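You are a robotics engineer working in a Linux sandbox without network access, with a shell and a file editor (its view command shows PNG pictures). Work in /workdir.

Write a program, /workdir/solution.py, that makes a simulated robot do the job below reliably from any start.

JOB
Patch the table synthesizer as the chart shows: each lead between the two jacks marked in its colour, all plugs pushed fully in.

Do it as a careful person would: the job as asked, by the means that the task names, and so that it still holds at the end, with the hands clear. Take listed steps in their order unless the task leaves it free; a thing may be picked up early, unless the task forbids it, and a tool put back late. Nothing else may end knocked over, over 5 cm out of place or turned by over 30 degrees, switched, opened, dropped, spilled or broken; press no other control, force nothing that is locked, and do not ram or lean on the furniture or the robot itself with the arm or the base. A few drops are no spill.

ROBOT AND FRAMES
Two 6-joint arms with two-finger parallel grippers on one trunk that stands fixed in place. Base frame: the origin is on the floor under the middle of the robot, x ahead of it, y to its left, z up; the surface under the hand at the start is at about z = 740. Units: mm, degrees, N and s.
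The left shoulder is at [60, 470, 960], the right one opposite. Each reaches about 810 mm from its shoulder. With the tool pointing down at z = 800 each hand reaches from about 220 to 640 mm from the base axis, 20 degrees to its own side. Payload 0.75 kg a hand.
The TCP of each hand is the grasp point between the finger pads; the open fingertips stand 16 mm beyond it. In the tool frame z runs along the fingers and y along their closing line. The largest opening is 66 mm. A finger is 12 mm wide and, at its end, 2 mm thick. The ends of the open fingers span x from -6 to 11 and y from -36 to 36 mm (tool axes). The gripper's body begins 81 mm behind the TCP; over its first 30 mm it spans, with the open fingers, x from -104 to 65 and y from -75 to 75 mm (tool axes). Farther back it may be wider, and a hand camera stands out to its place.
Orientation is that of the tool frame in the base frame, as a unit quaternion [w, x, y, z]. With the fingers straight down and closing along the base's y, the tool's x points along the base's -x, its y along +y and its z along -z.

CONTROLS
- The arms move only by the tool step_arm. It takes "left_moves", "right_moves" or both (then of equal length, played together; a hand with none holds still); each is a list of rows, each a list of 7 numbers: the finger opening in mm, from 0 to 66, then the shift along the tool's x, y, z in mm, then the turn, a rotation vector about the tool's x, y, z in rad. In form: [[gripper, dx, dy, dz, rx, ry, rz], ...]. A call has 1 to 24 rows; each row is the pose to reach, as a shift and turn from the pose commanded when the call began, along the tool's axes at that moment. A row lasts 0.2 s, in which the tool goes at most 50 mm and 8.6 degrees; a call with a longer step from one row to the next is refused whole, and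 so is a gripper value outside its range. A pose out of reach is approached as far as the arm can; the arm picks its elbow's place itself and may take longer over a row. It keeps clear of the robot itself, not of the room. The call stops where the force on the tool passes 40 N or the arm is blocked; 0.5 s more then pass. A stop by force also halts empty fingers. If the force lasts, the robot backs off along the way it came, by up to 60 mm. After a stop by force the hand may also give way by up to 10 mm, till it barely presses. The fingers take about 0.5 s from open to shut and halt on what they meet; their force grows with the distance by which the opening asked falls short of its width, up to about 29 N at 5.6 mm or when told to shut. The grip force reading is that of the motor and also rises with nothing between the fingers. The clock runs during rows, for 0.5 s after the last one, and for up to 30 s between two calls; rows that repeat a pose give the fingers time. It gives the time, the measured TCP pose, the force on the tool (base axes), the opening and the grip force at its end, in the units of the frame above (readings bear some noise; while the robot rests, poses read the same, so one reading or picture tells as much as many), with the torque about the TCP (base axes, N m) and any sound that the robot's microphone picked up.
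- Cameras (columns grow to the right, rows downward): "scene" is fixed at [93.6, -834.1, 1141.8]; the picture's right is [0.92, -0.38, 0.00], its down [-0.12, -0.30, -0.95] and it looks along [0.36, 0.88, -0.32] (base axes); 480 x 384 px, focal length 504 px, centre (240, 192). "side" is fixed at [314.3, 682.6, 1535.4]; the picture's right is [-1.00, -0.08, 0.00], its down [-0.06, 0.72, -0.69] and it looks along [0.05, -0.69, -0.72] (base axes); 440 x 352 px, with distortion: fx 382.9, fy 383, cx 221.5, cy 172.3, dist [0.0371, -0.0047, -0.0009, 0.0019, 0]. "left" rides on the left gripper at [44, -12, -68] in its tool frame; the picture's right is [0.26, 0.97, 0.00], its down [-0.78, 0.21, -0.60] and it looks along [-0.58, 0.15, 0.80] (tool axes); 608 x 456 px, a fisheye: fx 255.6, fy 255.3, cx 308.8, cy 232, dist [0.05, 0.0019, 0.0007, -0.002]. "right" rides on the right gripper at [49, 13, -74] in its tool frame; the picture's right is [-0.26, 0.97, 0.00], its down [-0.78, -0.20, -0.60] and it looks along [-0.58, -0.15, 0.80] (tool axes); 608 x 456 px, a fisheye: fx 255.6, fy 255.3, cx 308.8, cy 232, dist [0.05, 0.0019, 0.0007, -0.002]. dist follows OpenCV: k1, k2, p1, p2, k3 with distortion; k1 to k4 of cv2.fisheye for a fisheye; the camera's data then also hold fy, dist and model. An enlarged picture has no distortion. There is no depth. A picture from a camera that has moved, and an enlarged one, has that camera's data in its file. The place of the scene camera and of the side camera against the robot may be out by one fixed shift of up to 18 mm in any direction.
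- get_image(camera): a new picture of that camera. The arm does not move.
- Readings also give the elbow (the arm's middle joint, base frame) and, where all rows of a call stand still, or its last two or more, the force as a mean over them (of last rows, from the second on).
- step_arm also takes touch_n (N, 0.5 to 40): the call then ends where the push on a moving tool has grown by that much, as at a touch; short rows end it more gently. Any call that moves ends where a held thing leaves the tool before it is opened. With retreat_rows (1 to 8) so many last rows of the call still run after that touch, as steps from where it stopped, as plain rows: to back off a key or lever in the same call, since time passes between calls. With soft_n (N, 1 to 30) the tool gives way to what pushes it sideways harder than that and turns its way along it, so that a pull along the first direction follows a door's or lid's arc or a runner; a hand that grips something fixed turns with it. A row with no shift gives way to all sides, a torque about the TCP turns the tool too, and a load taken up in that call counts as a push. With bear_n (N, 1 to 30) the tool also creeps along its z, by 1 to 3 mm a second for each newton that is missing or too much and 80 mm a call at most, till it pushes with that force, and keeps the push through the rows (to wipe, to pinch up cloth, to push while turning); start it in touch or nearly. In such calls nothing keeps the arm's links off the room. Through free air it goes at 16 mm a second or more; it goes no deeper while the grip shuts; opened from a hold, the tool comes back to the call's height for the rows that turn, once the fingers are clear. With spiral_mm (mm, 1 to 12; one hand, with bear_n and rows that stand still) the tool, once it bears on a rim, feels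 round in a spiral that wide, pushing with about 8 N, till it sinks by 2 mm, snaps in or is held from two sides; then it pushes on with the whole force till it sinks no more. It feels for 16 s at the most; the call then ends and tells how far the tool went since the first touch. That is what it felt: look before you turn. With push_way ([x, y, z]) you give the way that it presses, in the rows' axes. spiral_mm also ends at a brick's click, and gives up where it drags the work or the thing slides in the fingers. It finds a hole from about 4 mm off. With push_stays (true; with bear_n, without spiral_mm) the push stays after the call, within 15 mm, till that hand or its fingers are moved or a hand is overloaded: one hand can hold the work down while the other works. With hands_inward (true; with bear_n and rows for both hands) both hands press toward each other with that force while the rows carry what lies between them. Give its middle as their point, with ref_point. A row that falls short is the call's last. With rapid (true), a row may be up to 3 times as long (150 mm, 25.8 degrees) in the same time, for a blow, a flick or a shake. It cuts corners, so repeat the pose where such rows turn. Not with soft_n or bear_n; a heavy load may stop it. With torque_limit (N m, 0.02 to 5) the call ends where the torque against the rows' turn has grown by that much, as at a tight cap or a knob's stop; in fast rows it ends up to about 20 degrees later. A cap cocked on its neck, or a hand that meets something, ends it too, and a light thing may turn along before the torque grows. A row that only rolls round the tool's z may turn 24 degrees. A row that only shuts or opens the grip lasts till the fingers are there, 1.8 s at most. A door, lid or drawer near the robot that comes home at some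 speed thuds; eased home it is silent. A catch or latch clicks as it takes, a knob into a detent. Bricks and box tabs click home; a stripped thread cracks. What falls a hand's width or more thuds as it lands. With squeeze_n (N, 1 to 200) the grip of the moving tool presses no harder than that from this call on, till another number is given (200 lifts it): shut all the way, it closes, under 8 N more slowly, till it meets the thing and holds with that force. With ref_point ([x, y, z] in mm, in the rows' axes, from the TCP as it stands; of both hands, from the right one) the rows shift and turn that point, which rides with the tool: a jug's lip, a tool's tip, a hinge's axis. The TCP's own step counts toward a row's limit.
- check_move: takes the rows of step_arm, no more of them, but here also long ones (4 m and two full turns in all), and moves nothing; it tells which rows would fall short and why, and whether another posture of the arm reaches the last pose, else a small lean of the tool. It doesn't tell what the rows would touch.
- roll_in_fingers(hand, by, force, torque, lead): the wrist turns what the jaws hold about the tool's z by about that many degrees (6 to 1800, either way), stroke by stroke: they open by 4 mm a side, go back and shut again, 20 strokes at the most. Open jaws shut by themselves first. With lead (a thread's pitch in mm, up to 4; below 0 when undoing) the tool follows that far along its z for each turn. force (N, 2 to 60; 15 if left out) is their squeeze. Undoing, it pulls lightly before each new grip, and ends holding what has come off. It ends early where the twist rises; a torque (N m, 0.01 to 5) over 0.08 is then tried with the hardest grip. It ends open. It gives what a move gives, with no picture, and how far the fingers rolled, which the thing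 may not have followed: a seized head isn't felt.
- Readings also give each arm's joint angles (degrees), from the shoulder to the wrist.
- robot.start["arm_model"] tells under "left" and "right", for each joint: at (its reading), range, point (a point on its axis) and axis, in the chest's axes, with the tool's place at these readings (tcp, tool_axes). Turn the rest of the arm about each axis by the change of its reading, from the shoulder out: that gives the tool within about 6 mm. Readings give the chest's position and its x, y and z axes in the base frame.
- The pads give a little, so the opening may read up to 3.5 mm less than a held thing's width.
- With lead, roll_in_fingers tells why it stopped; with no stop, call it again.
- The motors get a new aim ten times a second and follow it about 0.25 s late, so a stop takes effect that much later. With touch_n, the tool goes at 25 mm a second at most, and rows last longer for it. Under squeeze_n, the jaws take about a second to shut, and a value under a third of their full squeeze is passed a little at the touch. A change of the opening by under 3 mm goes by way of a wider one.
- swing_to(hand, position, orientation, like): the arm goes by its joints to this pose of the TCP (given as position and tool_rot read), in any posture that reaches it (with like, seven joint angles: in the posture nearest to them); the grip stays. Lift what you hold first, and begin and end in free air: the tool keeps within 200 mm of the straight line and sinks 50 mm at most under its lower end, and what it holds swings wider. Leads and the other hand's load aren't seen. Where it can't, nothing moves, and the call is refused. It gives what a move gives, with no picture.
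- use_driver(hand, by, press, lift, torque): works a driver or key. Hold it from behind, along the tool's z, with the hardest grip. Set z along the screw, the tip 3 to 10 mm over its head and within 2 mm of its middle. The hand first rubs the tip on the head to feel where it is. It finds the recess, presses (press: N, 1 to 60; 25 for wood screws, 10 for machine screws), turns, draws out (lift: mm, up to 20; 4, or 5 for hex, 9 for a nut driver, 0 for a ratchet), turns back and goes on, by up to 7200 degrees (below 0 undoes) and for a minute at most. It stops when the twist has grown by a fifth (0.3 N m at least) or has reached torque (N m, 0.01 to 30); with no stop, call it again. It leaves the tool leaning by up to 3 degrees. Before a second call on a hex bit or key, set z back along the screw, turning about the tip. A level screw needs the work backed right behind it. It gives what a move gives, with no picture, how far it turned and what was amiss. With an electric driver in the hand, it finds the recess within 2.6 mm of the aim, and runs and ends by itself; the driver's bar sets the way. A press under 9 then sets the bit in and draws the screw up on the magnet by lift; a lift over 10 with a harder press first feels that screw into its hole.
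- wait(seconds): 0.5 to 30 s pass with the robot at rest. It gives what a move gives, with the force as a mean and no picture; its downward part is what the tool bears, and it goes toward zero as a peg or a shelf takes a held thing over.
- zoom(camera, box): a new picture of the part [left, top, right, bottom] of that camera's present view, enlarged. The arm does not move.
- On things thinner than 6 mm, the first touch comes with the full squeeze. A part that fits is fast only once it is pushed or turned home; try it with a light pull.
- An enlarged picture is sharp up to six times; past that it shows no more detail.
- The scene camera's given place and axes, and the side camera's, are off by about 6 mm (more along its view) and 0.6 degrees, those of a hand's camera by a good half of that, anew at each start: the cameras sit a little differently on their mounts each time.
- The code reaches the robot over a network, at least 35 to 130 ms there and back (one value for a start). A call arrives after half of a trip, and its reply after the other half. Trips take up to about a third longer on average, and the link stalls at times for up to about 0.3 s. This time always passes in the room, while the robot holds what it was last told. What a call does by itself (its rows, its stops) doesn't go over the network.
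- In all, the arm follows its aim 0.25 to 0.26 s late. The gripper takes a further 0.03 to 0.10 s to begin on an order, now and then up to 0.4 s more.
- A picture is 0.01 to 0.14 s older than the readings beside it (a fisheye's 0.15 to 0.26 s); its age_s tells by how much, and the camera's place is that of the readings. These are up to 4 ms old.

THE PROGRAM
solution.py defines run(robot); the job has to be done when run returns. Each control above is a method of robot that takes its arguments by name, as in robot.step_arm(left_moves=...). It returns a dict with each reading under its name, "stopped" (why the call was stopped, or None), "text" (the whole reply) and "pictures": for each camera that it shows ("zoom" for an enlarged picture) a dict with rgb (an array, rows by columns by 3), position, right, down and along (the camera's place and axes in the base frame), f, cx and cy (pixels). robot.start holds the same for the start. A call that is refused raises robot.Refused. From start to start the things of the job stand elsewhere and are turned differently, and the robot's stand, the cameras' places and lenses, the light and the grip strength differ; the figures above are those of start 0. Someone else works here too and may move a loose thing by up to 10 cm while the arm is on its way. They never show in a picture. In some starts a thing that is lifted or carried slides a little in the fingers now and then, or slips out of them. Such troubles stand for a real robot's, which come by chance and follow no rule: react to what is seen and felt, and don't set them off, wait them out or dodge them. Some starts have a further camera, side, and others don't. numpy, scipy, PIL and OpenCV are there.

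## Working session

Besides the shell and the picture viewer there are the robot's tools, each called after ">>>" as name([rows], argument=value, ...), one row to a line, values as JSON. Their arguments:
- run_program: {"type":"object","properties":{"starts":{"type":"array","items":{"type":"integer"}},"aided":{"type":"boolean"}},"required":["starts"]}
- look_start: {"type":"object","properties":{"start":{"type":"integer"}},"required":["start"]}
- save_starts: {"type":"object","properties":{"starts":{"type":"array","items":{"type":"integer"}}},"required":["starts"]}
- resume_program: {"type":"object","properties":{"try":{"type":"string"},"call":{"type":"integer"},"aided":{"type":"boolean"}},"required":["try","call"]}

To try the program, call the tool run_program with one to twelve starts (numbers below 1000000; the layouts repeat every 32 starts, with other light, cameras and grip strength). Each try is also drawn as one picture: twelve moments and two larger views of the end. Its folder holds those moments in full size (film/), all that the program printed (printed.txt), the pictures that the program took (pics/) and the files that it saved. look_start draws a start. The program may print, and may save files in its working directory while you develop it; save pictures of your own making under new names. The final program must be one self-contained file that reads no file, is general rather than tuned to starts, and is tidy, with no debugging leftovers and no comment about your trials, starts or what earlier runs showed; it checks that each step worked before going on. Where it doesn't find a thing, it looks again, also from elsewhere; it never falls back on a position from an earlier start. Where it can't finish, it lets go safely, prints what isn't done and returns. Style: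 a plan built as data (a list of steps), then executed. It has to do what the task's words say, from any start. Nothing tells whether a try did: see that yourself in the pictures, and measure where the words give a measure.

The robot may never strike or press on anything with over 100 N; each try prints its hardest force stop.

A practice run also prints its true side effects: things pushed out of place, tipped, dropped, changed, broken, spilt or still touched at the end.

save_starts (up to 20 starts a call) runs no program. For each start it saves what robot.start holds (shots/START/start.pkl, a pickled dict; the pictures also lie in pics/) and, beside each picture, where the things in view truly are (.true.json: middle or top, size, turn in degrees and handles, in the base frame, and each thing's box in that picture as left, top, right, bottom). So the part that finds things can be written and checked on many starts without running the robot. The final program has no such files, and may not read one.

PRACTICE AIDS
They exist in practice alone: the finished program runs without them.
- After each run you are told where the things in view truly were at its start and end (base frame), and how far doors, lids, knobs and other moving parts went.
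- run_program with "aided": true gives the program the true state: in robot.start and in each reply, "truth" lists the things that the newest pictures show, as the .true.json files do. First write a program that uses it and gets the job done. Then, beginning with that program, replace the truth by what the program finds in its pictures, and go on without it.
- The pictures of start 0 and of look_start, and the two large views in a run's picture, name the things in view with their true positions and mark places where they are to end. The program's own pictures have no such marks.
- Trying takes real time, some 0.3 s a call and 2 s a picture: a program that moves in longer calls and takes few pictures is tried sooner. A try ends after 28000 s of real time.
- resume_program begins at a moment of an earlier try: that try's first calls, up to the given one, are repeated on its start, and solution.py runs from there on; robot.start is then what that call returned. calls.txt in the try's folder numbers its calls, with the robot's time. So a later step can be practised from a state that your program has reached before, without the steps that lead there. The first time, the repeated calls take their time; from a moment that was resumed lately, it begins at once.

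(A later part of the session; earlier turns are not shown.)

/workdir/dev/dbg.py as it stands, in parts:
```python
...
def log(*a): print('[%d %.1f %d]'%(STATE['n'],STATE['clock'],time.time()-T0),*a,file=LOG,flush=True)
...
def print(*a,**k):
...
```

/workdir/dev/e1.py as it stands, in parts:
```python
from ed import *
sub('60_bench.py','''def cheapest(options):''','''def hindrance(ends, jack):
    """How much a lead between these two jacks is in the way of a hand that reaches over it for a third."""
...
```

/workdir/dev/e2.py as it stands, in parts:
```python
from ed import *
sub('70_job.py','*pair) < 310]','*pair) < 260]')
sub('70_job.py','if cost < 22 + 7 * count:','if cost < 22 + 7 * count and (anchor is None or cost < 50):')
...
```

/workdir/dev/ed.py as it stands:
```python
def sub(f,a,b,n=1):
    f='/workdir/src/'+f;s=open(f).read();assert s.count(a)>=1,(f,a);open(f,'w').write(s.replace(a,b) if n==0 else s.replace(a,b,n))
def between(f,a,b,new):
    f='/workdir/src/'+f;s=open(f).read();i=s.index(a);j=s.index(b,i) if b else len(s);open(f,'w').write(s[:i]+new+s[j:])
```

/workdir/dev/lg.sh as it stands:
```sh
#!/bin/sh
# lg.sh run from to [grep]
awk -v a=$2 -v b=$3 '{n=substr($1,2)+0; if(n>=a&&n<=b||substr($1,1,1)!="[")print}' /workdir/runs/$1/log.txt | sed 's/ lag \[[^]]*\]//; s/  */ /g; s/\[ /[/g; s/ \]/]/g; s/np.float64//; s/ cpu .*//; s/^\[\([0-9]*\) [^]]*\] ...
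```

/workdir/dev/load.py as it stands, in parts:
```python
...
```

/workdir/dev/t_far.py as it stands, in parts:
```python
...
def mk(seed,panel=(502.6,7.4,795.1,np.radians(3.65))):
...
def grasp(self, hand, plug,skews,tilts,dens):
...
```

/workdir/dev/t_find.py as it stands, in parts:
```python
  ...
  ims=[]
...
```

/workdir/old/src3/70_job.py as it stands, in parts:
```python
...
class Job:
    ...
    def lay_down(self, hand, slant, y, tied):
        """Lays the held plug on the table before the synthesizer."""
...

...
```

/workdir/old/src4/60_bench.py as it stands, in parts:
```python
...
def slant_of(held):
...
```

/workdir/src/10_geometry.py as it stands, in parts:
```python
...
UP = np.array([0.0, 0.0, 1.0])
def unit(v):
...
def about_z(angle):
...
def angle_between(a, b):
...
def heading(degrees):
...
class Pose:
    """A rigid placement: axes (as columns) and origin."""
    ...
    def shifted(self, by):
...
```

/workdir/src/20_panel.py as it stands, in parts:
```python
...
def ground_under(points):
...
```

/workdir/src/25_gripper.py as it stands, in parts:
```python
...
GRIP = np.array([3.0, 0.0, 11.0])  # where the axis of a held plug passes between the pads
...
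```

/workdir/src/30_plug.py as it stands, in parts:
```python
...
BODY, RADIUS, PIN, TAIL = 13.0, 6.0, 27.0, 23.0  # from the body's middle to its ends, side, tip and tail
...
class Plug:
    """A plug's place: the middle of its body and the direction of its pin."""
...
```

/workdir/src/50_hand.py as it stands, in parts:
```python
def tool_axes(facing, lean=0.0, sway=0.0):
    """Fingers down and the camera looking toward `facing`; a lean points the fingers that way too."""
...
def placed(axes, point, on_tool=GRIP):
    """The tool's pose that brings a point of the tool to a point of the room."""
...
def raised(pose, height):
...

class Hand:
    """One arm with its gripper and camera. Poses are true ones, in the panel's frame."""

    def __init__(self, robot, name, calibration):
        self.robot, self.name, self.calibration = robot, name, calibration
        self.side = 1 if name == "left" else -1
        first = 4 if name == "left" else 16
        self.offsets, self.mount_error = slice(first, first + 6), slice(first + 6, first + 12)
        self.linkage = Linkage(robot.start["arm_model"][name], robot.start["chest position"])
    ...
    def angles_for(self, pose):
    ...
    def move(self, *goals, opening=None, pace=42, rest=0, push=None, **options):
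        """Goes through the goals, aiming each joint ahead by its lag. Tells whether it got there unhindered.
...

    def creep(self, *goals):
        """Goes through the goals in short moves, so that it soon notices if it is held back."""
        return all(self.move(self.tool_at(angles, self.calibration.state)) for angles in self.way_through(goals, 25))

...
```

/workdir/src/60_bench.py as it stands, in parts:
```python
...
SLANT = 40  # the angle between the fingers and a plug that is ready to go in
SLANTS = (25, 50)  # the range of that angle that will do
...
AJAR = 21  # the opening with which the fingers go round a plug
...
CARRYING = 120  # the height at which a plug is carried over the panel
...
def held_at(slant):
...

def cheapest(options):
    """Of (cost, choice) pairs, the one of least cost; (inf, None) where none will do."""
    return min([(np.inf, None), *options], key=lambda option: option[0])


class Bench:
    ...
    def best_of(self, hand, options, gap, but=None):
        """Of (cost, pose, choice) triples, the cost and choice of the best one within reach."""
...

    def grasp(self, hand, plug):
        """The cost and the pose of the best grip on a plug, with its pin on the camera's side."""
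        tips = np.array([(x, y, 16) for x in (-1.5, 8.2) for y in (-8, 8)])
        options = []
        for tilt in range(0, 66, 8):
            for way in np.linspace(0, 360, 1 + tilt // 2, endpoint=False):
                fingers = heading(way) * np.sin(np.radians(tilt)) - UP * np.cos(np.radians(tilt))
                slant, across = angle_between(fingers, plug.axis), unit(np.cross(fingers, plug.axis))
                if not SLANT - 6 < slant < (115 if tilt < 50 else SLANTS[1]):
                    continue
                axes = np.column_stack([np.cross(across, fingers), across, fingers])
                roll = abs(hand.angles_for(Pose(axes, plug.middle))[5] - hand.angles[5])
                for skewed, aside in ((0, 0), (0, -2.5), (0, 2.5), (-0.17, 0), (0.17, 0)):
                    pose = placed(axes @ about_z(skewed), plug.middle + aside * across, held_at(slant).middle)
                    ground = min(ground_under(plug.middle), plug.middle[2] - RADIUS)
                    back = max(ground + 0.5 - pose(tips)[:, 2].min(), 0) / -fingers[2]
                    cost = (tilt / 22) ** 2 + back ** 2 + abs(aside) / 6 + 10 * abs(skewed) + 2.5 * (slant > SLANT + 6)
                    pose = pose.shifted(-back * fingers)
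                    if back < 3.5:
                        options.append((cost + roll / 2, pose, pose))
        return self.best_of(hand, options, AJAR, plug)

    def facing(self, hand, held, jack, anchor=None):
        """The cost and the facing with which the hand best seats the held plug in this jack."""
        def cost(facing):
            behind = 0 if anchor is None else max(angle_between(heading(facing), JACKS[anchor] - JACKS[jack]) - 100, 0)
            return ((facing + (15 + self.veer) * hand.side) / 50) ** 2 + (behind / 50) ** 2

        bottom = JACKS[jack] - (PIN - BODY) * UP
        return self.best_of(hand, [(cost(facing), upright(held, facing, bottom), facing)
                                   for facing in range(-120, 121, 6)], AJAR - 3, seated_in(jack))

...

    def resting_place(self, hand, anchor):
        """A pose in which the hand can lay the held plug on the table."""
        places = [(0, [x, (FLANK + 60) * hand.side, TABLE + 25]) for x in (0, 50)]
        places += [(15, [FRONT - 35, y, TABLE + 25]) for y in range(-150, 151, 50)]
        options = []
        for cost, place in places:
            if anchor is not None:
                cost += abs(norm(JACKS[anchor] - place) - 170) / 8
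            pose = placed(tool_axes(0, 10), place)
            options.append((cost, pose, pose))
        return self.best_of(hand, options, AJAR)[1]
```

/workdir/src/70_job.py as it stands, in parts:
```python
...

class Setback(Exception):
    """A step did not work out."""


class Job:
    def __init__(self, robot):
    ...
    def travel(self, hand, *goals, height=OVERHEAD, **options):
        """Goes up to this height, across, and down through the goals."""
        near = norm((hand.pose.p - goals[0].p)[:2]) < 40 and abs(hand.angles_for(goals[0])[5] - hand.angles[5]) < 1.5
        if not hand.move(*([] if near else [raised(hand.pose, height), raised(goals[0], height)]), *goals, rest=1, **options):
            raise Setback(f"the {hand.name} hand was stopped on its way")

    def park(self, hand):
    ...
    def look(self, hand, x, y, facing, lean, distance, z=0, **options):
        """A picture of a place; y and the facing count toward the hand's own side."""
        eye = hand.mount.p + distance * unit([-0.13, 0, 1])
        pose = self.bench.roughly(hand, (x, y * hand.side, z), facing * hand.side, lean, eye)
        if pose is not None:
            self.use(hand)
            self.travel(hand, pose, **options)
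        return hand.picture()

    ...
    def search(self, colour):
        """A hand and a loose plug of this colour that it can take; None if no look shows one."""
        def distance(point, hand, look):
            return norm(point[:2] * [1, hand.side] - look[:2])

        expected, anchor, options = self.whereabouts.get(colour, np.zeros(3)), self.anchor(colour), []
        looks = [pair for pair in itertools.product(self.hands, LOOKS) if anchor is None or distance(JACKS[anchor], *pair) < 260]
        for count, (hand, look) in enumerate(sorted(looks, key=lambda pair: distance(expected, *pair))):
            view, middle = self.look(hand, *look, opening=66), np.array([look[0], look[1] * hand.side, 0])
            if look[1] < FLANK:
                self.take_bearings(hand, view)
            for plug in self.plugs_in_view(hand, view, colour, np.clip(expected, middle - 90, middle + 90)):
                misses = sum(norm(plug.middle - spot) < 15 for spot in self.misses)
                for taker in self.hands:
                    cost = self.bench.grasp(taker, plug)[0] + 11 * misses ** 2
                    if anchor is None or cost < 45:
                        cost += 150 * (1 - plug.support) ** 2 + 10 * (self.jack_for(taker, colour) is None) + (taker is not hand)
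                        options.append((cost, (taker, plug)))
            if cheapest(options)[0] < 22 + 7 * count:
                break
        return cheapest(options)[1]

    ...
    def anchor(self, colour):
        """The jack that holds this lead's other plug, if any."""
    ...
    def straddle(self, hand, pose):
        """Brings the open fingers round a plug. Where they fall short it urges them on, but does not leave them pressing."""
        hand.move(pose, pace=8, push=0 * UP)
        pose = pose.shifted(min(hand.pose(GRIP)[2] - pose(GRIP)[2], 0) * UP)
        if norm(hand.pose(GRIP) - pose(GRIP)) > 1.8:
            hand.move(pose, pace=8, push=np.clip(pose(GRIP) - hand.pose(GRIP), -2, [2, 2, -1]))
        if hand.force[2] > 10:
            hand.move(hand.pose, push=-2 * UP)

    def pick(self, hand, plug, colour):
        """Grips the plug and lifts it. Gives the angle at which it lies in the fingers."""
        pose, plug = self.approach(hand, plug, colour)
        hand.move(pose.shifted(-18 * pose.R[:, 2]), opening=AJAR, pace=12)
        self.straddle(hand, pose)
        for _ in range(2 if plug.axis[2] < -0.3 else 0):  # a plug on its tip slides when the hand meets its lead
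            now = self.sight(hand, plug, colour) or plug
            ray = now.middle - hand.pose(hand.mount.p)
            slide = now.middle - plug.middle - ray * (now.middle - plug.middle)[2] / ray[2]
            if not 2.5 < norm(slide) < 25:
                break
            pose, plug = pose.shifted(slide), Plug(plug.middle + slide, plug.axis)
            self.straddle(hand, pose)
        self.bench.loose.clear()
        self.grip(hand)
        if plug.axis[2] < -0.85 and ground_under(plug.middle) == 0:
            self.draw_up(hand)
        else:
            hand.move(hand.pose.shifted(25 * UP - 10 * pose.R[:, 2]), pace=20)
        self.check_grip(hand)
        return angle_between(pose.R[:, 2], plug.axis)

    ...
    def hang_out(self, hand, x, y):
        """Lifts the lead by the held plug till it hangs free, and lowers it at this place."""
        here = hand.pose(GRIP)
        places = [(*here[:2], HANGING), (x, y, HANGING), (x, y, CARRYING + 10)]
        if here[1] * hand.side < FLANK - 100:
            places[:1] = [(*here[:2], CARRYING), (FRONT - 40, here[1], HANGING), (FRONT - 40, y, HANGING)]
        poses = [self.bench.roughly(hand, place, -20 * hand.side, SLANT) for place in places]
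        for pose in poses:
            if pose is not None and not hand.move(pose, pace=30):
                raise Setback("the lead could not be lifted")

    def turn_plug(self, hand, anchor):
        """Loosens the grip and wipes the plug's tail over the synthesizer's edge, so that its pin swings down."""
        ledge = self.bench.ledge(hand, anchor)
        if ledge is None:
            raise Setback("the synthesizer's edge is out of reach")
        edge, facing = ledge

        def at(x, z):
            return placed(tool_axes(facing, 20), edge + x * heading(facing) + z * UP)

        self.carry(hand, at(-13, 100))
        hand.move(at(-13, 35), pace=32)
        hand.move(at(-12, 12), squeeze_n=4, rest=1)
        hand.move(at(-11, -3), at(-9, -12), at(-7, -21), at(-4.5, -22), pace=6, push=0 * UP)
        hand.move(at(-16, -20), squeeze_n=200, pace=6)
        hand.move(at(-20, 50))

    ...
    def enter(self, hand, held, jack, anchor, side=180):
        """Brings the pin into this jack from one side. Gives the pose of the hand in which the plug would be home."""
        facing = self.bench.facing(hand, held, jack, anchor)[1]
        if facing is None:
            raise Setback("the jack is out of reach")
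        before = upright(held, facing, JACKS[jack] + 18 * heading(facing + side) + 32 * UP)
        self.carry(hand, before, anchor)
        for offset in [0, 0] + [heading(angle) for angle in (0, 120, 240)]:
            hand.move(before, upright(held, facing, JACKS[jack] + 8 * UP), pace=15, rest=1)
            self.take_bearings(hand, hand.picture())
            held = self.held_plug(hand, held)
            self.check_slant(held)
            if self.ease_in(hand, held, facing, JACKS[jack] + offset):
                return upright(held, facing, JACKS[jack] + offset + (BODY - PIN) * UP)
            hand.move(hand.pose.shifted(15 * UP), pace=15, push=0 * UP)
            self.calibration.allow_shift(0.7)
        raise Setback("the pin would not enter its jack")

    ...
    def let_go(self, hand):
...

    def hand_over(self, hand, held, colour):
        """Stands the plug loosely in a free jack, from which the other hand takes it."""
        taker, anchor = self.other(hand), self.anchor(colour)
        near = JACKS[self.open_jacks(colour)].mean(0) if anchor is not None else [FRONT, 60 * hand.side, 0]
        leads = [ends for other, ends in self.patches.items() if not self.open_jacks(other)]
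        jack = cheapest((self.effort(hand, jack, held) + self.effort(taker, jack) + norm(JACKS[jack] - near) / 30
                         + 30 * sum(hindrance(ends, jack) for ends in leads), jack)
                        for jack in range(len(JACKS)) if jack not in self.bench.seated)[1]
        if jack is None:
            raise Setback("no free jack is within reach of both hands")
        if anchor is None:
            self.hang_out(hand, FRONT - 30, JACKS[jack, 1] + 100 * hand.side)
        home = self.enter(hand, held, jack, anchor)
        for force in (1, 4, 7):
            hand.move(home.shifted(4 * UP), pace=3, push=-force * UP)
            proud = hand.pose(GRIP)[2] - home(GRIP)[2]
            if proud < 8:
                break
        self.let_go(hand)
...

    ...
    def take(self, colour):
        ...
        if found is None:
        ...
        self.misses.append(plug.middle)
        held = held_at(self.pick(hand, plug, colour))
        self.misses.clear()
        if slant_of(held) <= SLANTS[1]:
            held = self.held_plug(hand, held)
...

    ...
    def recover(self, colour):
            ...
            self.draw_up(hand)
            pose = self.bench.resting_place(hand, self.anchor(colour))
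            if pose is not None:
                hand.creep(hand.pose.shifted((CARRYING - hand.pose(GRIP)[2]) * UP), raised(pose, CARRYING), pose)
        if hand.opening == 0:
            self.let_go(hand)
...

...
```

```bash
cd /workdir/dev && (time python3 t_insp2.py 028_start294 028_start301 028_start302 028_start305 028_start306 028_start307 028_start308 028_start310 028_start311 028_start313 028_start314 028_start317) 2>&1 | tail -40; cat t_insp2.py
```

```text
tart294 847 2 12:0.0/77 15:0.0/105 16:0.5/66 17:0.0/0 19:-0.8/85 20:-1.2/29 21:0.0/93
tart294 850 3 12:0.0/87 15:0.0/122 16:0.5/77 17:0.0/0 19:-0.8/106 20:-1.0/66 21:0.0/117
tart294 857 2 0:0.2/50 1:0.0/62 3:0.2/112 5:0.5/58 6:0.0/86 7:0.0/0 8:0.0/60 9:0.0/83 11:0.0/83
tart294 1139 2 0:0.0/52 1:0.0/64 3:0.2/113 5:0.2/59 6:-0.2/88 7:0.0/0 8:-0.2/58 9:-0.2/83 11:0.0/86
tart294 1146 2 12:0.0/78 15:0.2/107 16:0.5/65 17:0.0/0 19:-0.8/95 20:-1.5/34 21:0.0/97
tart301 767 2 12:0.0/60 15:-0.2/106 16:0.2/48 17:-0.2/74 19:-0.8/82 20:-1.0/41 21:0.0/88
tart301 774 2 0:0.0/51 1:0.0/51 3:0.2/100 5:0.5/48 6:-0.2/74 7:0.0/97 8:0.0/45 9:0.0/69 11:-0.2/92
tart302 616 2 12:0.5/45 15:0.8/95 16:0.5/49 17:0.2/48 19:-0.5/98 20:-1.2/28 21:0.0/72
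tart302 619 3 12:0.8/68 15:0.8/107 16:0.2/69 17:0.2/66 19:-0.8/116 20:-1.2/61 21:0.0/100
tart302 626 2 0:0.0/56 1:0.5/60 3:0.0/83 5:0.0/48 6:0.0/58 7:0.0/64 8:0.2/35 9:0.0/61 11:-0.2/75
tart305 698 2 12:0.0/55 15:-0.5/102 16:0.5/30 17:0.2/74 19:-0.8/84 20:-1.5/35 21:0.2/83
tart305 705 2 0:0.0/58 1:0.0/66 3:0.2/112 5:0.2/40 6:0.0/65 7:0.0/105 8:0.0/64 9:0.0/82 11:0.0/108
tart306 673 2 12:0.0/68 15:0.0/108 16:0.0/66 17:0.0/81 19:-1.5/74 20:-1.0/38 21:0.0/79
tart306 680 2 0:0.0/51 1:-0.5/51 3:0.2/97 5:0.0/60 6:-0.2/81 7:0.0/102 8:-0.2/43 9:0.0/63 11:0.0/99
tart307 714 2 12:0.0/71 15:0.2/102 16:0.0/42 17:0.0/78 19:-0.5/73 20:-1.5/34 21:0.2/82
tart307 721 2 0:0.0/51 1:-0.5/58 3:0.0/110 5:0.0/69 6:-0.2/72 7:0.0/98 8:0.0/55 9:0.0/65 11:0.0/89
tart308 960 2 12:0.2/61 15:0.0/110 16:0.5/54 17:0.0/76 19:-0.5/78 20:-1.2/44 21:0.0/92
tart308 967 2 0:0.0/57 1:0.0/55 3:0.0/103 5:0.0/72 6:0.8/88 7:0.0/102 8:0.0/50 9:-0.2/80 11:0.8/97
tart310 679 2 12:0.2/67 15:0.0/97 16:0.2/48 17:0.2/70 19:-0.8/99 20:-1.5/36 21:0.0/88
tart310 686 2 0:0.0/55 1:-0.2/56 3:0.0/105 5:0.0/50 6:-0.2/73 7:-0.2/99 8:-0.2/49 9:0.0/69 11:0.0/85
tart311 681 2 12:0.5/49 15:-0.2/84 16:0.5/53 17:0.2/53 19:-0.8/72 20:-0.8/42 21:0.0/60
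tart311 688 2 0:0.0/57 1:0.0/55 3:0.0/84 5:-0.2/40 6:-0.2/70 7:0.0/89 8:-0.2/36 9:0.0/60 11:-0.2/82
tart313 635 2 12:-0.2/61 15:0.0/110 16:0.0/66 17:0.0/92 19:-0.8/103 20:-1.2/39 21:0.0/92
tart313 642 2 0:0.0/57 1:0.0/47 3:0.0/107 5:0.2/67 6:0.0/67 7:0.0/96 8:-0.2/56 9:-0.2/76 11:0.0/80
tart314 654 2 12:0.0/59 15:0.2/80 16:0.5/42 17:0.2/74 19:-0.8/68 20:-1.2/40 21:0.0/80
tart314 661 2 0:0.2/64 1:0.2/54 3:0.0/114 5:0.0/61 6:0.0/77 7:0.0/102 8:0.0/62 9:0.0/79 11:0.0/99
tart317 697 2 12:0.0/70 15:-0.2/97 16:1.0/51 17:0.0/79 19:-0.8/97 20:-1.0/49 21:0.2/88
tart317 704 2 0:0.5/37 1:-0.2/46 3:0.0/112 5:0.2/74 6:-0.2/75 7:-0.2/93 8:0.0/59 9:-0.2/62 11:0.0/82

real	0m11.215s
user	0m10.990s
sys	0m0.176s
from load import *
from t_black import hid
P=dict(red=(0,8),yellow=(1,12),pink=(3,5),green=(6,9),blue=(11,16),purple=(7,17),black=(19,20),orange=(15,21))
J={j:c for c,js in P.items() for j in js}
steps=np.arange(-1.5,12,.25)
for run in sys.argv[1:]:
  last=None
  for v in snaps(run,lambda d:not d['fisheye'] and d['by']=='heights_of_plugs'):
    if last is None or v.hand!=last.hand or v.n>last.n+4: fits=[]
    last=v;F=colour_fields(v,hid(v));js=[j for j in sorted(J) if (j<12)==(v.hand=='left')]
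    fits.append([standing_in(v,F[J[j]],j,steps) for j in js])
    fit=np.linalg.norm(np.maximum(fits,0),axis=0)-0.01*np.abs(steps)
    if len(fits)>1: print(run[-7:],v.n,len(fits),' '.join('%d:%.1f/%d'%(j,steps[f.argmax()],100*f.max()) for j,f in zip(js,fit)))
```

```bash
cd /workdir/dev && W=200 sh lg.sh 028_start294 445 530 | grep -v ' move ' | head -60; python3 show.py 028_start294 448-464
```

```text
446 << close_up [r, [180.61 -216.12 -49.5], purple] -> [[Plug([213.4 -234.8 -49.2] [0.34 0.94 -0.02] th93 s0.44), Plug([177.5 -222.7 -49.2] [0.34 0.94 -0.02] th94 s0.44)], ,]
447 << close_up [r, [216.68 -228.78 -49.5], purple] -> [[Plug([177.6 -222.7 -49.2] [0.35 0.94 -0.02] th94 s0.44), Plug([213.5 -234.9 -49.2] [0.34 0.94 -0.02] th94 s0.44)], ,]
453 r bearings True [0.3 0.7 -0.1] [0.02 0. 0.08] (0.5, 1.5) panel [502.1 6.8 795.4] 3.52
455 << close_up [r, [177.52 -228.69 -49.5], purple] -> [[Plug([177.2 -223.2 -48.9] [0.25 0.97 0.05] th80 s0.78), Plug([213.3 -235.4 -49.] [0.26 0.97 0.04] th81 s0.76)], ,]
455 << grasp [l, Plug([177.2 -223.2 -48.9] [0.25 0.97 0.05] th80 s0.78)] -> [inf, None]
455 << grasp [r, Plug([177.2 -223.2 -48.9] [0.25 0.97 0.05] th80 s0.78)] -> [19.2, Pose([169. -227. -37.] z[0.53 0. -0.85])]
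455 << grasp [l, Plug([213.3 -235.4 -49.] [0.26 0.97 0.04] th81 s0.76)] -> [inf, None]
455 << grasp [r, Plug([213.3 -235.4 -49.] [0.26 0.97 0.04] th81 s0.76)] -> [inf, None]
455 << search [purple] -> [r, Plug([177.2 -223.2 -48.9] [0.25 0.97 0.05] th80 s0.78)]
455 >> pick [r, Plug([177.2 -223.2 -48.9] [0.25 0.97 0.05] th80 s0.78), purple]
455 << grasp [r, Plug([177.2 -223.2 -48.9] [0.25 0.97 0.05] th80 s0.78)] -> [19.2, Pose([169. -227. -37.] z[0.53 0. -0.85])]
457 << close_up [r, [177.2 -223.15 -48.91], purple] -> [[Plug([179.1 -222.1 -49.2] [0.36 0.93 -0.08] th102 s0.87), Plug([215.5 -234.5 -49.6] [0.35 0.94 -0.02] th94 s0.59)], ,]
457 << sight [r, Plug([177.2 -223.2 -48.9] [0.25 0.97 0.05] th80 s0.78), purple] -> Plug([179.1 -222.1 -49.2] [0.36 0.93 -0.08] th102 s0.87)
457 << grasp [r, Plug([179.1 -222.1 -49.2] [0.36 0.93 -0.08] th102 s0.87)] -> [787.0, Pose([172. -224. -38.] z[0.61 -0.19 -0.77])]
459 << close_up [r, [179.11 -222.14 -49.23], purple] -> [[Plug([179.5 -222.4 -49.6] [0.32 0.95 0.] th89 s0.85), Plug([215.3 -234.3 -49.2] [0.31 0.95 0.02] th87 s0.77)], ,]
459 << sight [r, Plug([179.1 -222.1 -49.2] [0.36 0.93 -0.08] th102 s0.87), purple] -> Plug([179.5 -222.4 -49.6] [0.32 0.95 0.] th89 s0.85)
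461 TEXT stops so far: 1, the hardest at 40 N | stopped in row 5 (right hand): the force on the tool passed its limit at 40 N (the readings are from after the stop); the commanded pose is now the meas
464 SETBACK patch purple - the fingers stand 0.0 mm apart, which is not a plug
465 >> recover [purple]
470 << recover [purple] -> None
470 >> plug_in [purple]
470 >> search [purple]
472 r bearings True [-0.3 -0.6 -0.5] [-0.09 0.03 0.01] (0.5, 1.5) panel [502.3 7.2 795.4] 3.55
473 << close_up [r, [177.07 -227.67 -49.5], purple] -> [[Plug([178. -221.7 -48.2] [0.37 0.92 -0.1] th106 s0.85), Plug([213.8 -233.8 -48.3] [0.38 0.92 -0.09] th104 s0.80)], ,]
473 << grasp [l, Plug([178. -221.7 -48.2] [0.37 0.92 -0.1] th106 s0.85)] -> [inf, None]
473 << grasp [r, Plug([178. -221.7 -48.2] [0.37 0.92 -0.1] th106 s0.85)] -> [20.8, Pose([171. -226. -37.] z[0.53 0. -0.85])]
473 << grasp [l, Plug([213.8 -233.8 -48.3] [0.38 0.92 -0.09] th104 s0.80)] -> [inf, None]
473 << grasp [r, Plug([213.8 -233.8 -48.3] [0.38 0.92 -0.09] th104 s0.80)] -> [inf, None]
476 << close_up [r, [178.37 -225.1 -49.5], purple] -> [[Plug([178.9 -222.1 -48.7] [0.35 0.94 -0.06] th100 s0.87), Plug([214.6 -234.3 -48.6] [0.36 0.93 -0.07] th101 s0.86)], ,]
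476 << grasp [l, Plug([178.9 -222.1 -48.7] [0.35 0.94 -0.06] th100 s0.87)] -> [inf, None]
476 << grasp [r, Plug([178.9 -222.1 -48.7] [0.35 0.94 -0.06] th100 s0.87)] -> [91.8, Pose([173. -227. -37.] z[0.53 0. -0.85])]
476 << grasp [l, Plug([214.6 -234.3 -48.6] [0.36 0.93 -0.07] th101 s0.86)] -> [inf, None]
476 << grasp [r, Plug([214.6 -234.3 -48.6] [0.36 0.93 -0.07] th101 s0.86)] -> [inf, None]
480 << close_up [r, [178.6 -223.48 -49.5], purple] -> [[Plug([179.1 -222. -49.4] [0.33 0.95 -0.01] th91 s0.86), Plug([215.1 -234.4 -49.3] [0.33 0.94 -0.01] th92 s0.84)], ,]
480 << grasp [l, Plug([179.1 -222. -49.4] [0.33 0.95 -0.01] th91 s0.86)] -> [inf, None]
480 << grasp [r, Plug([179.1 -222. -49.4] [0.33 0.95 -0.01] th91 s0.86)] -> [103.1, Pose([173. -227. -37.] z[0.53 0. -0.85])]
480 << grasp [l, Plug([215.1 -234.4 -49.3] [0.33 0.94 -0.01] th92 s0.84)] -> [inf, None]
480 << grasp [r, Plug([215.1 -234.4 -49.3] [0.33 0.94 -0.01] th92 s0.84)] -> [inf, None]
480 << search [purple] -> [r, Plug([178. -221.7 -48.2] [0.37 0.92 -0.1] th106 s0.85)]
480 >> pick [r, Plug([178. -221.7 -48.2] [0.37 0.92 -0.1] th106 s0.85), purple]
480 << grasp [r, Plug([178. -221.7 -48.2] [0.37 0.92 -0.1] th106 s0.85)] -> [21.5, Pose([171. -226. -37.] z[0.53 0. -0.85])]
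483 << close_up [r, [177.99 -221.7 -48.18], purple] -> [[Plug([179.1 -222.6 -49.5] [0.37 0.92 -0.09] th104 s0.84), Plug([215.1 -234.8 -49.4] [0.34 0.94 -0.01] th91 s0.54)], ,]
483 << sight [r, Plug([178. -221.7 -48.2] [0.37 0.92 -0.1] th106 s0.85), purple] -> Plug([179.1 -222.6 -49.5] [0.37 0.92 -0.09] th104 s0.84)
483 << grasp [r, Plug([179.1 -222.6 -49.5] [0.37 0.92 -0.09] th104 s0.84)] -> [inf, None]
483 SETBACK patch purple - the plug is out of reach
484 >> recover [purple]
486 << recover [purple] -> None
486 >> plug_in [purple]
486 >> search [purple]
488 r bearings False [0. 0. 0.] [0. 0. 0.] (0.5, 1.5) panel [502.3 7.2 795.4] 3.55
489 << close_up [r, [177.69 -226.59 -49.5], purple] -> [[Plug([178. -222.3 -48.2] [0.37 0.92 -0.1] th105 s0.85), Plug([213.9 -234.4 -48.4] [0.38 0.92 -0.09] th103 s0.80)], ,]
489 << grasp [l, Plug([178. -222.3 -48.2] [0.37 0.92 -0.1] th105 s0.85)] -> [inf, None]
489 << grasp [r, Plug([178. -222.3 -48.2] [0.37 0.92 -0.1] th105 s0.85)] -> [80.8, Pose([171. -227. -38.] z[0.64 0. -0.77])]
489 << grasp [l, Plug([213.9 -234.4 -48.4] [0.38 0.92 -0.09] th103 s0.80)] -> [inf, None]
489 << grasp [r, Plug([213.9 -234.4 -48.4] [0.38 0.92 -0.09] th103 s0.80)] -> [inf, None]
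492 << close_up [r, [180.12 -218.36 -49.5], purple] -> [[Plug([178.7 -221.9 -48.5] [0.35 0.93 -0.08] th103 s0.87), Plug([214.7 -234.1 -48.6] [0.36 0.93 -0.07] th101 s0.86)], ,]
492 << grasp [l, Plug([178.7 -221.9 -48.5] [0.35 0.93 -0.08] th103 s0.87)] -> [inf, None]
492 << grasp [r, Plug([178.7 -221.9 -48.5] [0.35 0.93 -0.08] th103 s0.87)] -> [82.3, Pose([171. -227. -38.] z[0.64 0. -0.77])]
492 << grasp [l, Plug([214.7 -234.1 -48.6] [0.36 0.93 -0.07] th101 s0.86)] -> [inf, None]
492 << grasp [r, Plug([214.7 -234.1 -48.6] [0.36 0.93 -0.07] th101 s0.86)] -> [inf, None]
```

View /workdir/view/a.png

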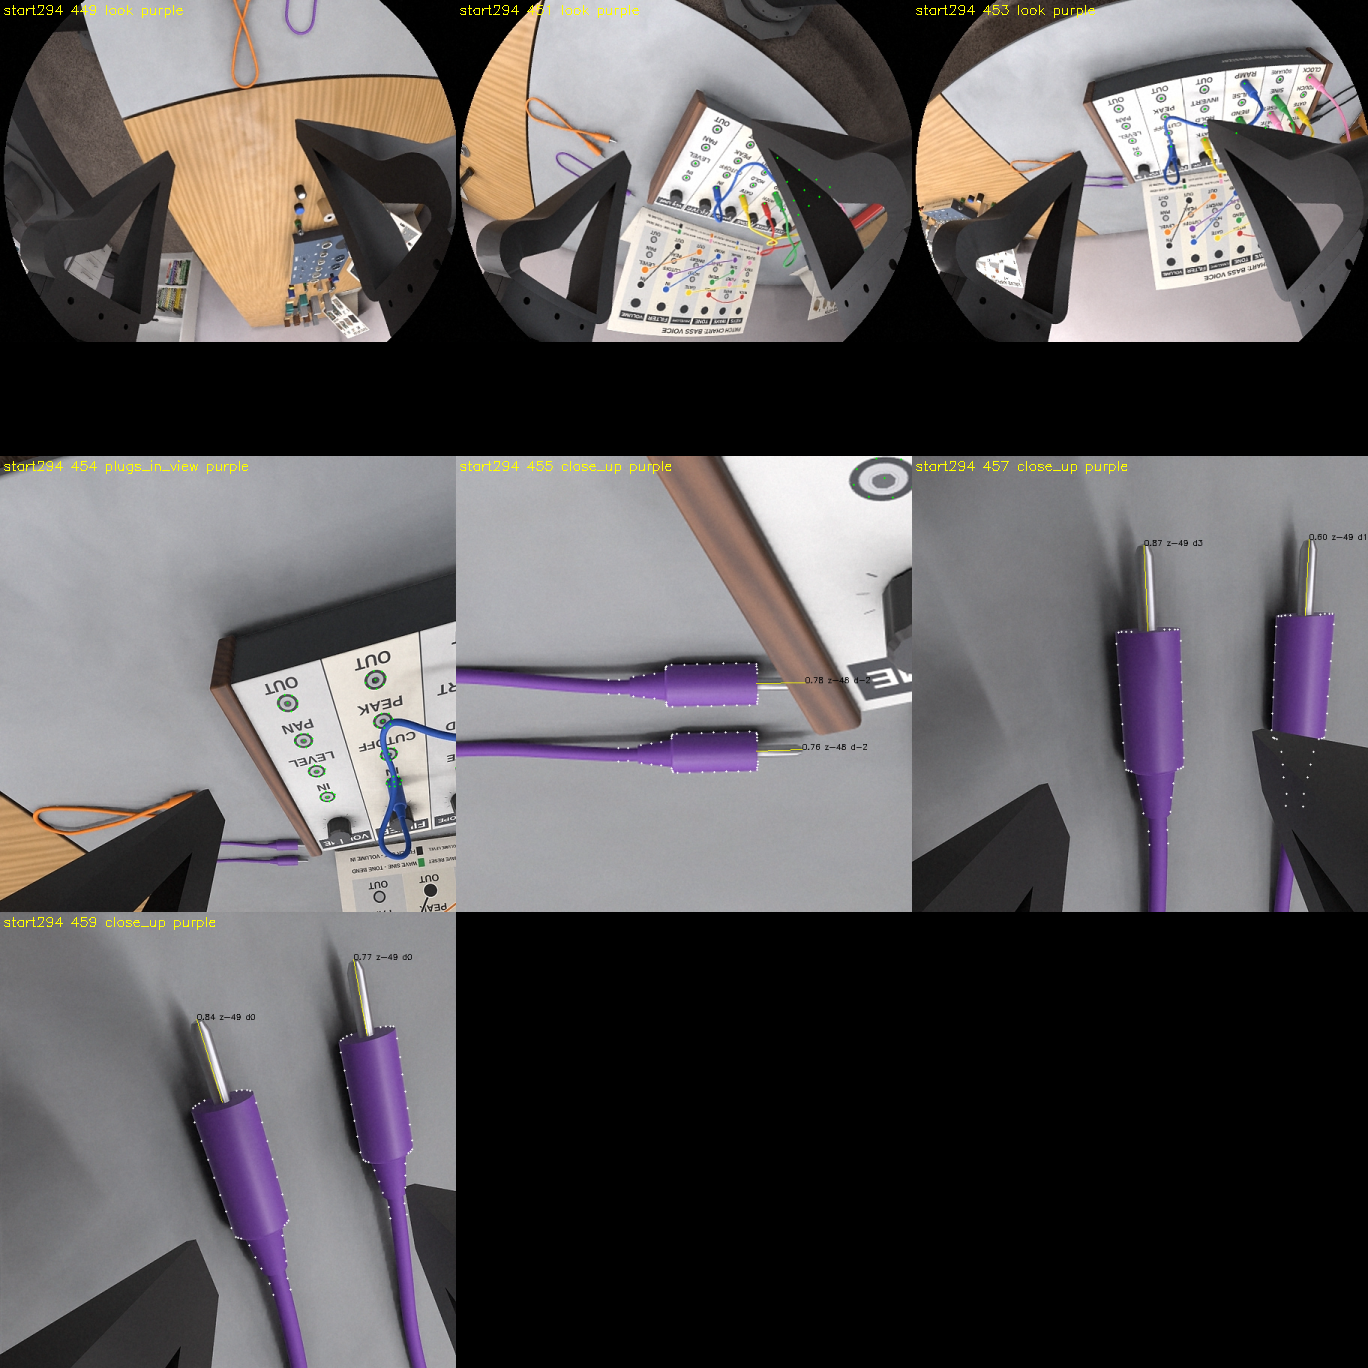

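```bash
cd /workdir/dev && python3 t_far.py; cat > t_far2.py <<'E'
from t_far import *
S0=((0, 0), (0, -2.5), (0, 2.5), (-0.17, 0), (0.17, 0))
for seed in range(6):
    job=mk(seed);h=job.hands[1];P=Plug([179.3,-222.3,-49.5],[.33,.94,0])
    for d in (0,18,35,50,70,100):
        print(seed,d,*['%.0f %s |'%grasp(job.bench,h,Plug(P.at(-d),s*P.axis),S0,range(0,66,8),.5) for s in (1,-1)])
E
python3 t_far2.py
```

```text
0 inf None | 446 (36, 350, 84, 0, 2.5, 3.1, 3.2) | inf None | inf None |
0 inf None | inf None | inf None | inf None |
1 inf None | 445 (36, 350, 84, 0, 2.5, 3.1, 2.4) | inf None | inf None |
1 inf None | inf None | inf None | inf None |
2 inf None | 445 (36, 350, 84, 0, 2.5, 3.1, 2.2) | inf None | inf None |
2 inf None | inf None | inf None | inf None |
3 inf None | 447 (36, 350, 84, 0, 2.5, 3.1, 3.6) | inf None | inf None |
3 inf None | inf None | inf None | inf None |
4 inf None | 446 (36, 350, 84, 0, 2.5, 3.1, 3.0) | inf None | inf None |
4 inf None | inf None | inf None | inf None |
5 inf None | 447 (36, 350, 84, 0, 2.5, 3.1, 4.5) | inf None | inf None |
5 inf None | inf None | inf None | inf None |
0 0 inf None | 7 (32, 21, 110, 0, -2.5, 1.3, 0.8) |
0 18 156 (40, 343, 89, 0, 2.5, 2.7, 0.2) | 7 (32, 21, 110, 0, -2.5, 1.3, 0.0) |
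0 35 11 (32, 339, 91, 0, 2.5, 1.9, 1.9) | 7 (32, 21, 110, 0, -2.5, 1.3, 0.0) |
0 50 9 (32, 339, 91, 0, 2.5, 1.9, 0.0) | 5 (24, 28, 107, 0, -2.5, 0.7, 0.0) |
0 70 8 (24, 332, 93, 0, 2.5, 1.4, 1.5) | 5 (24, 28, 107, 0, -2.5, 0.7, 0.0) |
0 100 6 (24, 332, 93, 0, 2.5, 1.4, 0.0) | 3 (16, 40, 104, 0, 0, 0.5, 0.0) |
1 0 inf None | 7 (32, 21, 110, 0, -2.5, 1.3, 0.4) |
1 18 156 (40, 343, 89, 0, 2.5, 2.7, 0.0) | 7 (32, 21, 110, 0, -2.5, 1.3, 0.0) |
1 35 10 (32, 339, 91, 0, 2.5, 1.9, 1.3) | 6 (24, 28, 107, 0, -2.5, 0.7, 1.8) |
1 50 9 (32, 339, 91, 0, 2.5, 1.9, 0.0) | 5 (24, 28, 107, 0, -2.5, 0.7, 0.0) |
1 70 7 (24, 332, 93, 0, 2.5, 1.4, 1.0) | 5 (24, 28, 107, 0, -2.5, 0.7, 0.0) |
1 100 6 (24, 332, 93, 0, 2.5, 1.4, 0.0) | 3 (16, 40, 104, 0, 0, 0.5, 0.0) |
2 0 inf None | 7 (32, 21, 110, 0, -2.5, 1.3, 0.3) |
2 18 156 (40, 343, 89, 0, 2.5, 2.7, 0.0) | 7 (32, 21, 110, 0, -2.5, 1.3, 0.0) |
2 35 10 (32, 339, 91, 0, 2.5, 1.9, 1.1) | 6 (24, 28, 107, 0, -2.5, 0.7, 1.6) |
2 50 9 (32, 339, 91, 0, 2.5, 1.9, 0.0) | 5 (24, 28, 107, 0, -2.5, 0.7, 0.0) |
2 70 7 (24, 332, 93, 0, 2.5, 1.4, 0.9) | 5 (24, 28, 107, 0, -2.5, 0.7, 0.0) |
2 100 6 (24, 332, 93, 0, 2.5, 1.4, 0.0) | 3 (16, 40, 104, 0, 0, 0.5, 0.0) |
3 0 inf None | 8 (32, 21, 110, 0, -2.5, 1.3, 1.0) |
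3 18 156 (40, 343, 89, 0, 2.5, 2.7, 0.2) | 7 (32, 21, 110, 0, -2.5, 1.3, 0.0) |
3 35 11 (32, 339, 91, 0, 2.5, 1.9, 2.1) | 7 (32, 21, 110, 0, -2.5, 1.3, 0.0) |
3 50 9 (32, 339, 91, 0, 2.5, 1.9, 0.0) | 5 (24, 28, 107, 0, -2.5, 0.7, 0.0) |
3 70 8 (24, 332, 93, 0, 2.5, 1.4, 1.8) | 5 (24, 28, 107, 0, -2.5, 0.7, 0.0) |
3 100 6 (24, 332, 93, 0, 2.5, 1.4, 0.0) | 3 (16, 40, 104, 0, 0, 0.5, 0.0) |
4 0 inf None | 7 (32, 21, 110, 0, -2.5, 1.3, 0.7) |
4 18 156 (40, 343, 89, 0, 2.5, 2.7, 0.1) | 7 (32, 21, 110, 0, -2.5, 1.3, 0.0) |
4 35 11 (32, 339, 91, 0, 2.5, 1.9, 1.7) | 7 (32, 21, 110, 0, -2.5, 1.3, 0.0) |
4 50 9 (32, 339, 91, 0, 2.5, 1.9, 0.0) | 5 (24, 28, 107, 0, -2.5, 0.7, 0.0) |
4 70 7 (24, 332, 93, 0, 2.5, 1.4, 1.4) | 5 (24, 28, 107, 0, -2.5, 0.7, 0.0) |
4 100 6 (24, 332, 93, 0, 2.5, 1.4, 0.0) | 3 (16, 40, 104, 0, 0, 0.5, 0.0) |
5 0 inf None | 8 (32, 21, 110, 0, -2.5, 1.3, 1.5) |
5 18 157 (40, 343, 89, 0, 2.5, 2.7, 0.5) | 7 (32, 21, 110, 0, -2.5, 1.3, 0.0) |
5 35 12 (32, 339, 91, 0, 2.5, 1.9, 2.9) | 7 (32, 21, 110, 0, -2.5, 1.3, 0.0) |
5 50 9 (32, 339, 91, 0, 2.5, 1.9, 0.0) | 5 (24, 28, 107, 0, -2.5, 0.7, 0.0) |
5 70 9 (24, 332, 93, 0, 2.5, 1.4, 2.5) | 5 (24, 28, 107, 0, -2.5, 0.7, 0.0) |
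5 100 6 (24, 332, 93, 0, 2.5, 1.4, 0.0) | 3 (16, 40, 104, 0, 0, 0.5, 0.1) |
```

```bash
cd /workdir/dev && cat > st_cost.py <<'E'
import glob,re
rows=[]
for f in sorted(glob.glob('/workdir/runs/02[0-8]*/log.txt')):
    inpick=False;cost=None
    for l in open(f):
        if '>> pick' in l: inpick=True;costs=[];start=l.split()[0]
        elif inpick and '<< grasp' in l: costs.append(float(re.search(r'-> \[([^,]*),',l).group(1)))
        elif inpick and ('<< pick' in l or 'SETBACK' in l):
            rows.append((costs[-1] if costs else -1,'ok' if '<< pick' in l else l.split(' - ')[1].strip()[:40],f.split('/')[3],start,costs));inpick=False
rows.sort(reverse=True)
print(len(rows))
for r in rows[:45]: print(r)
E
python3 st_cost.py; python3 - <<'E'
import pickle
s=pickle.load(open('/workdir/shots/6/start.pkl','rb'));print(s['arm_model']['right']['range'])
E
```

```text
906
(inf, 'the plug is out of reach', '028_start294', '[480', [21.5, inf])
(792.0, 'the fingers stand 0.0 mm apart, which is', '028_start294', '[513', [19.5, 792.0])
(787.0, 'the fingers stand 0.0 mm apart, which is', '028_start294', '[455', [19.2, 787.0])
(151.0, 'the plug is not where it was seen', '021_start130', '[152', [0.6, 13.0, 151.0])
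(92.3, 'ok', '020_start70', '[437', [19.1, 92.3])
(86.1, 'the fingers stand 0.0 mm apart, which is', '028_start294', '[573', [14.5, 86.1])
(37.1, 'the fingers stand 2.0 mm apart, which is', '020_start70', '[798', [26.2, 37.1])
(30.1, 'ok', '027_start271', '[495', [25.0, 30.1])
(29.4, 'ok', '020_start75', '[671', [11.4, 29.4])
(28.9, 'the plug is not where it was seen', '026_start226', '[401', [29.0, 28.9])
(27.9, 'the fingers stand 0.0 mm apart, which is', '026_start226', '[365', [31.6, 27.9])
(27.7, 'ok', '021_start130', '[963', [28.6, 27.7])
(21.3, 'the fingers stand 0.2 mm apart, which is', '020_start75', '[643', [12.6, 21.3])
(15.5, 'ok', '021_start130', '[807', [10.6, 15.5])
(15.5, 'ok', '020_start88', '[182', [8.2, 15.5])
(13.3, 'ok', '021_start22', '[168', [10.9, 13.3])
(13.2, 'ok', '026_start235', '[618', [11.4, 13.2])
(13.2, 'ok', '022_start27', '[509', [2.7, 13.2])
(12.8, 'ok', '028_start305', '[47', [6.3, 12.8])
(11.9, 'ok', '028_start301', '[424', [45.1, 17.9, 11.9])
(11.4, 'the plug is not where it was seen', '028_start301', '[547', [1.5, 11.4])
(11.3, 'ok', '020_start70', '[852', [11.4, 11.3])
(11.2, 'the plug is not where it was seen', '026_start235', '[421', [11.2])
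(10.8, 'the fingers stand 8.5 mm apart, which is', '022_start107', '[179', [2.5, 10.8])
(10.6, 'the fingers stand 5.5 mm apart, which is', '026_start226', '[235', [12.4, 10.6])
(9.4, 'ok', '028_start311', '[568', [8.3, 9.4])
(9.3, 'ok', '027_start56', '[176', [9.1, 9.3])
(9.0, 'ok', '026_start228', '[203', [10.4, 9.0])
(8.6, 'the plug is not where it was seen', '026_start235', '[401', [8.6])
(8.5, 'ok', '021_start26', '[537', [3.4, 8.5])
(8.3, 'the plug is not where it was seen', '026_start236', '[660', [8.3])
(8.3, 'ok', '020_start75', '[891', [7.4, 8.3])
(8.2, 'ok', '022_start80', '[217', [9.7, 8.2])
(8.2, 'ok', '022_start27', '[582', [5.9, 8.2])
(8.1, 'the plug is not where it was seen', '022_start107', '[904', [8.1])
(8.1, 'the plug is not where it was seen', '022_start107', '[405', [8.1])
(8.1, 'ok', '026_start236', '[557', [2.6, 8.1])
(8.0, 'the plug is not where it was seen', '026_start236', '[632', [8.0])
(7.9, 'ok', '020_start88', '[623', [6.6, 7.9])
(7.7, 'ok', '028_start307', '[591', [6.8, 7.7])
(7.7, 'ok', '026_start225', '[258', [8.5, 7.7])
(7.6, 'ok', '026_start259', '[555', [6.5, 7.6])
(7.5, 'ok', '026_start240', '[224', [7.0, 7.5])
(7.5, 'ok', '020_start70', '[1083', [11.5, 7.5])
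(7.4, 'ok', '028_start301', '[166', [7.9, 7.4])
[[-175.0, 175.0], [-104.0, 70.0], [0.0, 0.0], [2.0, 178.0], [-175.0, 175.0], [-105.0, 126.0], [-175.0, 175.0]]
```

```bash
cd /workdir/dev && cat > e_far.py <<'E'
from ed import *
between('60_bench.py','    def grasp(','    def facing(','''    def grasp(self, hand, plug):
        """The cost and the pose of the best grip on a plug; (inf, None) where none will do.

        The pin belongs on the camera's side. Gripped the other way round, the plug can only be moved.
        """
        options = [(cost + extra, pose, pose) for extra, axis in ((0, plug.axis), (20, -plug.axis))
                   for cost, pose in grips_on(hand, Plug(plug.middle, axis))]
        cost, pose = self.best_of(hand, options, AJAR, plug)
        return (cost, pose) if cost < 45 else (np.inf, None)

''')
sub('60_bench.py','def cheapest(','''def grips_on(hand, plug):
    """Costs and poses for gripping a plug with its pin on the camera's side and the fingertips clear of the ground."""
    tips = np.array([(x, y, 16) for x in (-1.5, 8.2) for y in (-8, 8)])
    ground = min(ground_under(plug.middle), plug.middle[2] - RADIUS)
    for tilt in range(0, 66, 8):
        for way in np.linspace(0, 360, 1 + tilt // 2, endpoint=False):
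            fingers = heading(way) * np.sin(np.radians(tilt)) - UP * np.cos(np.radians(tilt))
            slant, across = angle_between(fingers, plug.axis), unit(np.cross(fingers, plug.axis))
            if not SLANT - 6 < slant < (115 if tilt < 50 else SLANTS[1]):
                continue
            axes = np.column_stack([np.cross(across, fingers), across, fingers])
            roll = abs(hand.angles_for(Pose(axes, plug.middle))[5] - hand.angles[5])
            cost = (tilt / 22) ** 2 + roll / 2 + 2.5 * (slant > SLANT + 6)
            for skewed, aside in ((0, 0), (0, -2.5), (0, 2.5), (-0.17, 0), (0.17, 0)):
                pose = placed(axes @ about_z(skewed), plug.middle + aside * across, held_at(slant).middle)
                back = max(ground + 0.5 - pose(tips)[:, 2].min(), 0) / -fingers[2]
                if back < 3.5:
                    yield cost + back ** 2 + abs(aside) / 6 + 10 * abs(skewed), pose.shifted(-back * fingers)


def cheapest(''')
sub('60_bench.py','def resting_place(self, hand, anchor):','def resting_place(self, hand, anchor, facing):')
sub('60_bench.py','pose = placed(tool_axes(0, 10), place)','pose = placed(tool_axes(facing, 10), place)')
sub('70_job.py','''                    cost = self.bench.grasp(taker, plug)[0] + 11 * misses ** 2
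                    if anchor is None or cost < 45:
''','''                    cost = self.bench.grasp(taker, plug)[0] + 11 * misses ** 2
                    if anchor is None or cost < 45:
''')
sub('70_job.py','''"""Grips the plug and lifts it. Gives the angle at which it lies in the fingers."""''','''"""Grips the plug and lifts it. Gives how it lies in the fingers."""''')
sub('70_job.py','return angle_between(pose.R[:, 2], plug.axis)','return held_at(angle_between(pose.R[:, 2], plug.axis) * np.sign(pose.R[:, 0] @ plug.axis))')
sub('70_job.py','''        held = held_at(self.pick(hand, plug, colour))
        self.misses.clear()
''','''        held = self.pick(hand, plug, colour)
        self.misses.clear()
        if slant_of(held) < 0:
            self.lay_down(hand, colour, -90 * hand.side)
            raise Setback("the plug first had to be laid within easier reach")
''')
sub('70_job.py','''    def hand_over(''','''    def lay_down(self, hand, colour, facing=0):
        """Lays the held plug on the table near the synthesizer."""
        pose = self.bench.resting_place(hand, self.anchor(colour), facing)
        if pose is not None:
            hand.creep(hand.pose.shifted((CARRYING - hand.pose(GRIP)[2]) * UP), raised(pose, CARRYING), pose)
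        if colour is not None:
            self.whereabouts[colour] = hand.pose(GRIP)
        self.let_go(hand)

    def hand_over(''')
sub('70_job.py','''            pose = self.bench.resting_place(hand, self.anchor(colour))
            if pose is not None:
                hand.creep(hand.pose.shifted((CARRYING - hand.pose(GRIP)[2]) * UP), raised(pose, CARRYING), pose)
        if hand.opening''','''            self.lay_down(hand, colour)
        if hand.opening''')
# reach
sub('70_job.py','''class Setback(Exception):
    """A step did not work out."""


''','')
sub('50_hand.py','''class Hand:''','''class Setback(Exception):
    """A step did not work out."""


class Hand:''')
sub('50_hand.py','''    def creep(''','''    def reach(self, *goals, **options):
        """A move without which the step cannot go on."""
        if not self.move(*goals, **options):
            raise Setback(f"the {self.name} hand was stopped on its way")

    def creep(''')
sub('70_job.py','''        if not hand.move(*([] if near else [raised(hand.pose, height), raised(goals[0], height)]), *goals, rest=1, **options):
            raise Setback(f"the {hand.name} hand was stopped on its way")
''','''        hand.reach(*([] if near else [raised(hand.pose, height), raised(goals[0], height)]), *goals, rest=1, **options)
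''')
sub('70_job.py','''            if pose is not None and not hand.move(pose, pace=30):
                raise Setback("the lead could not be lifted")
''','''            if pose is not None:
                hand.reach(pose, pace=30)
''')
sub('70_job.py','        hand.move(pose, pace=8, push=0 * UP)','        hand.reach(pose, pace=8, push=0 * UP)')
sub('70_job.py','        hand.move(pose.shifted(-18','        hand.reach(pose.shifted(-18')
sub('70_job.py','        hand.move(at(-13, 35)','        hand.reach(at(-13, 35)')
sub('70_job.py','            hand.move(before, upright','            hand.reach(before, upright')
E
PYTHONPATH=. python3 e_far.py; grep -h "stopped in row\|out of reach" ../runs/02[2-8]*/log.txt | sed 's/^\[[^]]*\]//' | cut -c1-200 | sort | uniq -c | sort -rn | head -30
```

```text
      2     TEXT left hand out of reach, approached as far as the arm can: row 1 (row 1: joint 2, 6 at its end (1 is at the shoulder); short by 9.0 mm and 1.0 degrees)
      1  SETBACK patch purple - the plug is out of reach
      1     TEXT stops so far: 1, the hardest at 40 N | stopped in row 5 (right hand): the force on the tool passed its limit at 40 N (the readings are from after the stop); the commanded pose is now the meas
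      1     TEXT stops so far: 1, the hardest at 40 N | stopped in row 1 (left hand): the force on the tool passed its limit at 40 N (the readings are from after the stop); the commanded pose is now the measu
      1     TEXT stopped in row 1 (left hand): the held thing left the tool; the commanded pose is now the measured one
      1     TEXT left hand out of reach, approached as far as the arm can: row 3 (row 3: joint 2, 6 at its end (1 is at the shoulder); short by 7.0 mm and 1.0 degrees)
      1     TEXT left hand out of reach, approached as far as the arm can: row 10 (row 10: joint 5 at its end (1 is at the shoulder); short by 3.0 mm and 1.0 degrees)
      1     TEXT left hand out of reach, approached as far as the arm can: row 1 (row 1: joint 2, 6 at its end (1 is at the shoulder); short by 10.0 mm and 1.0 degrees)
```

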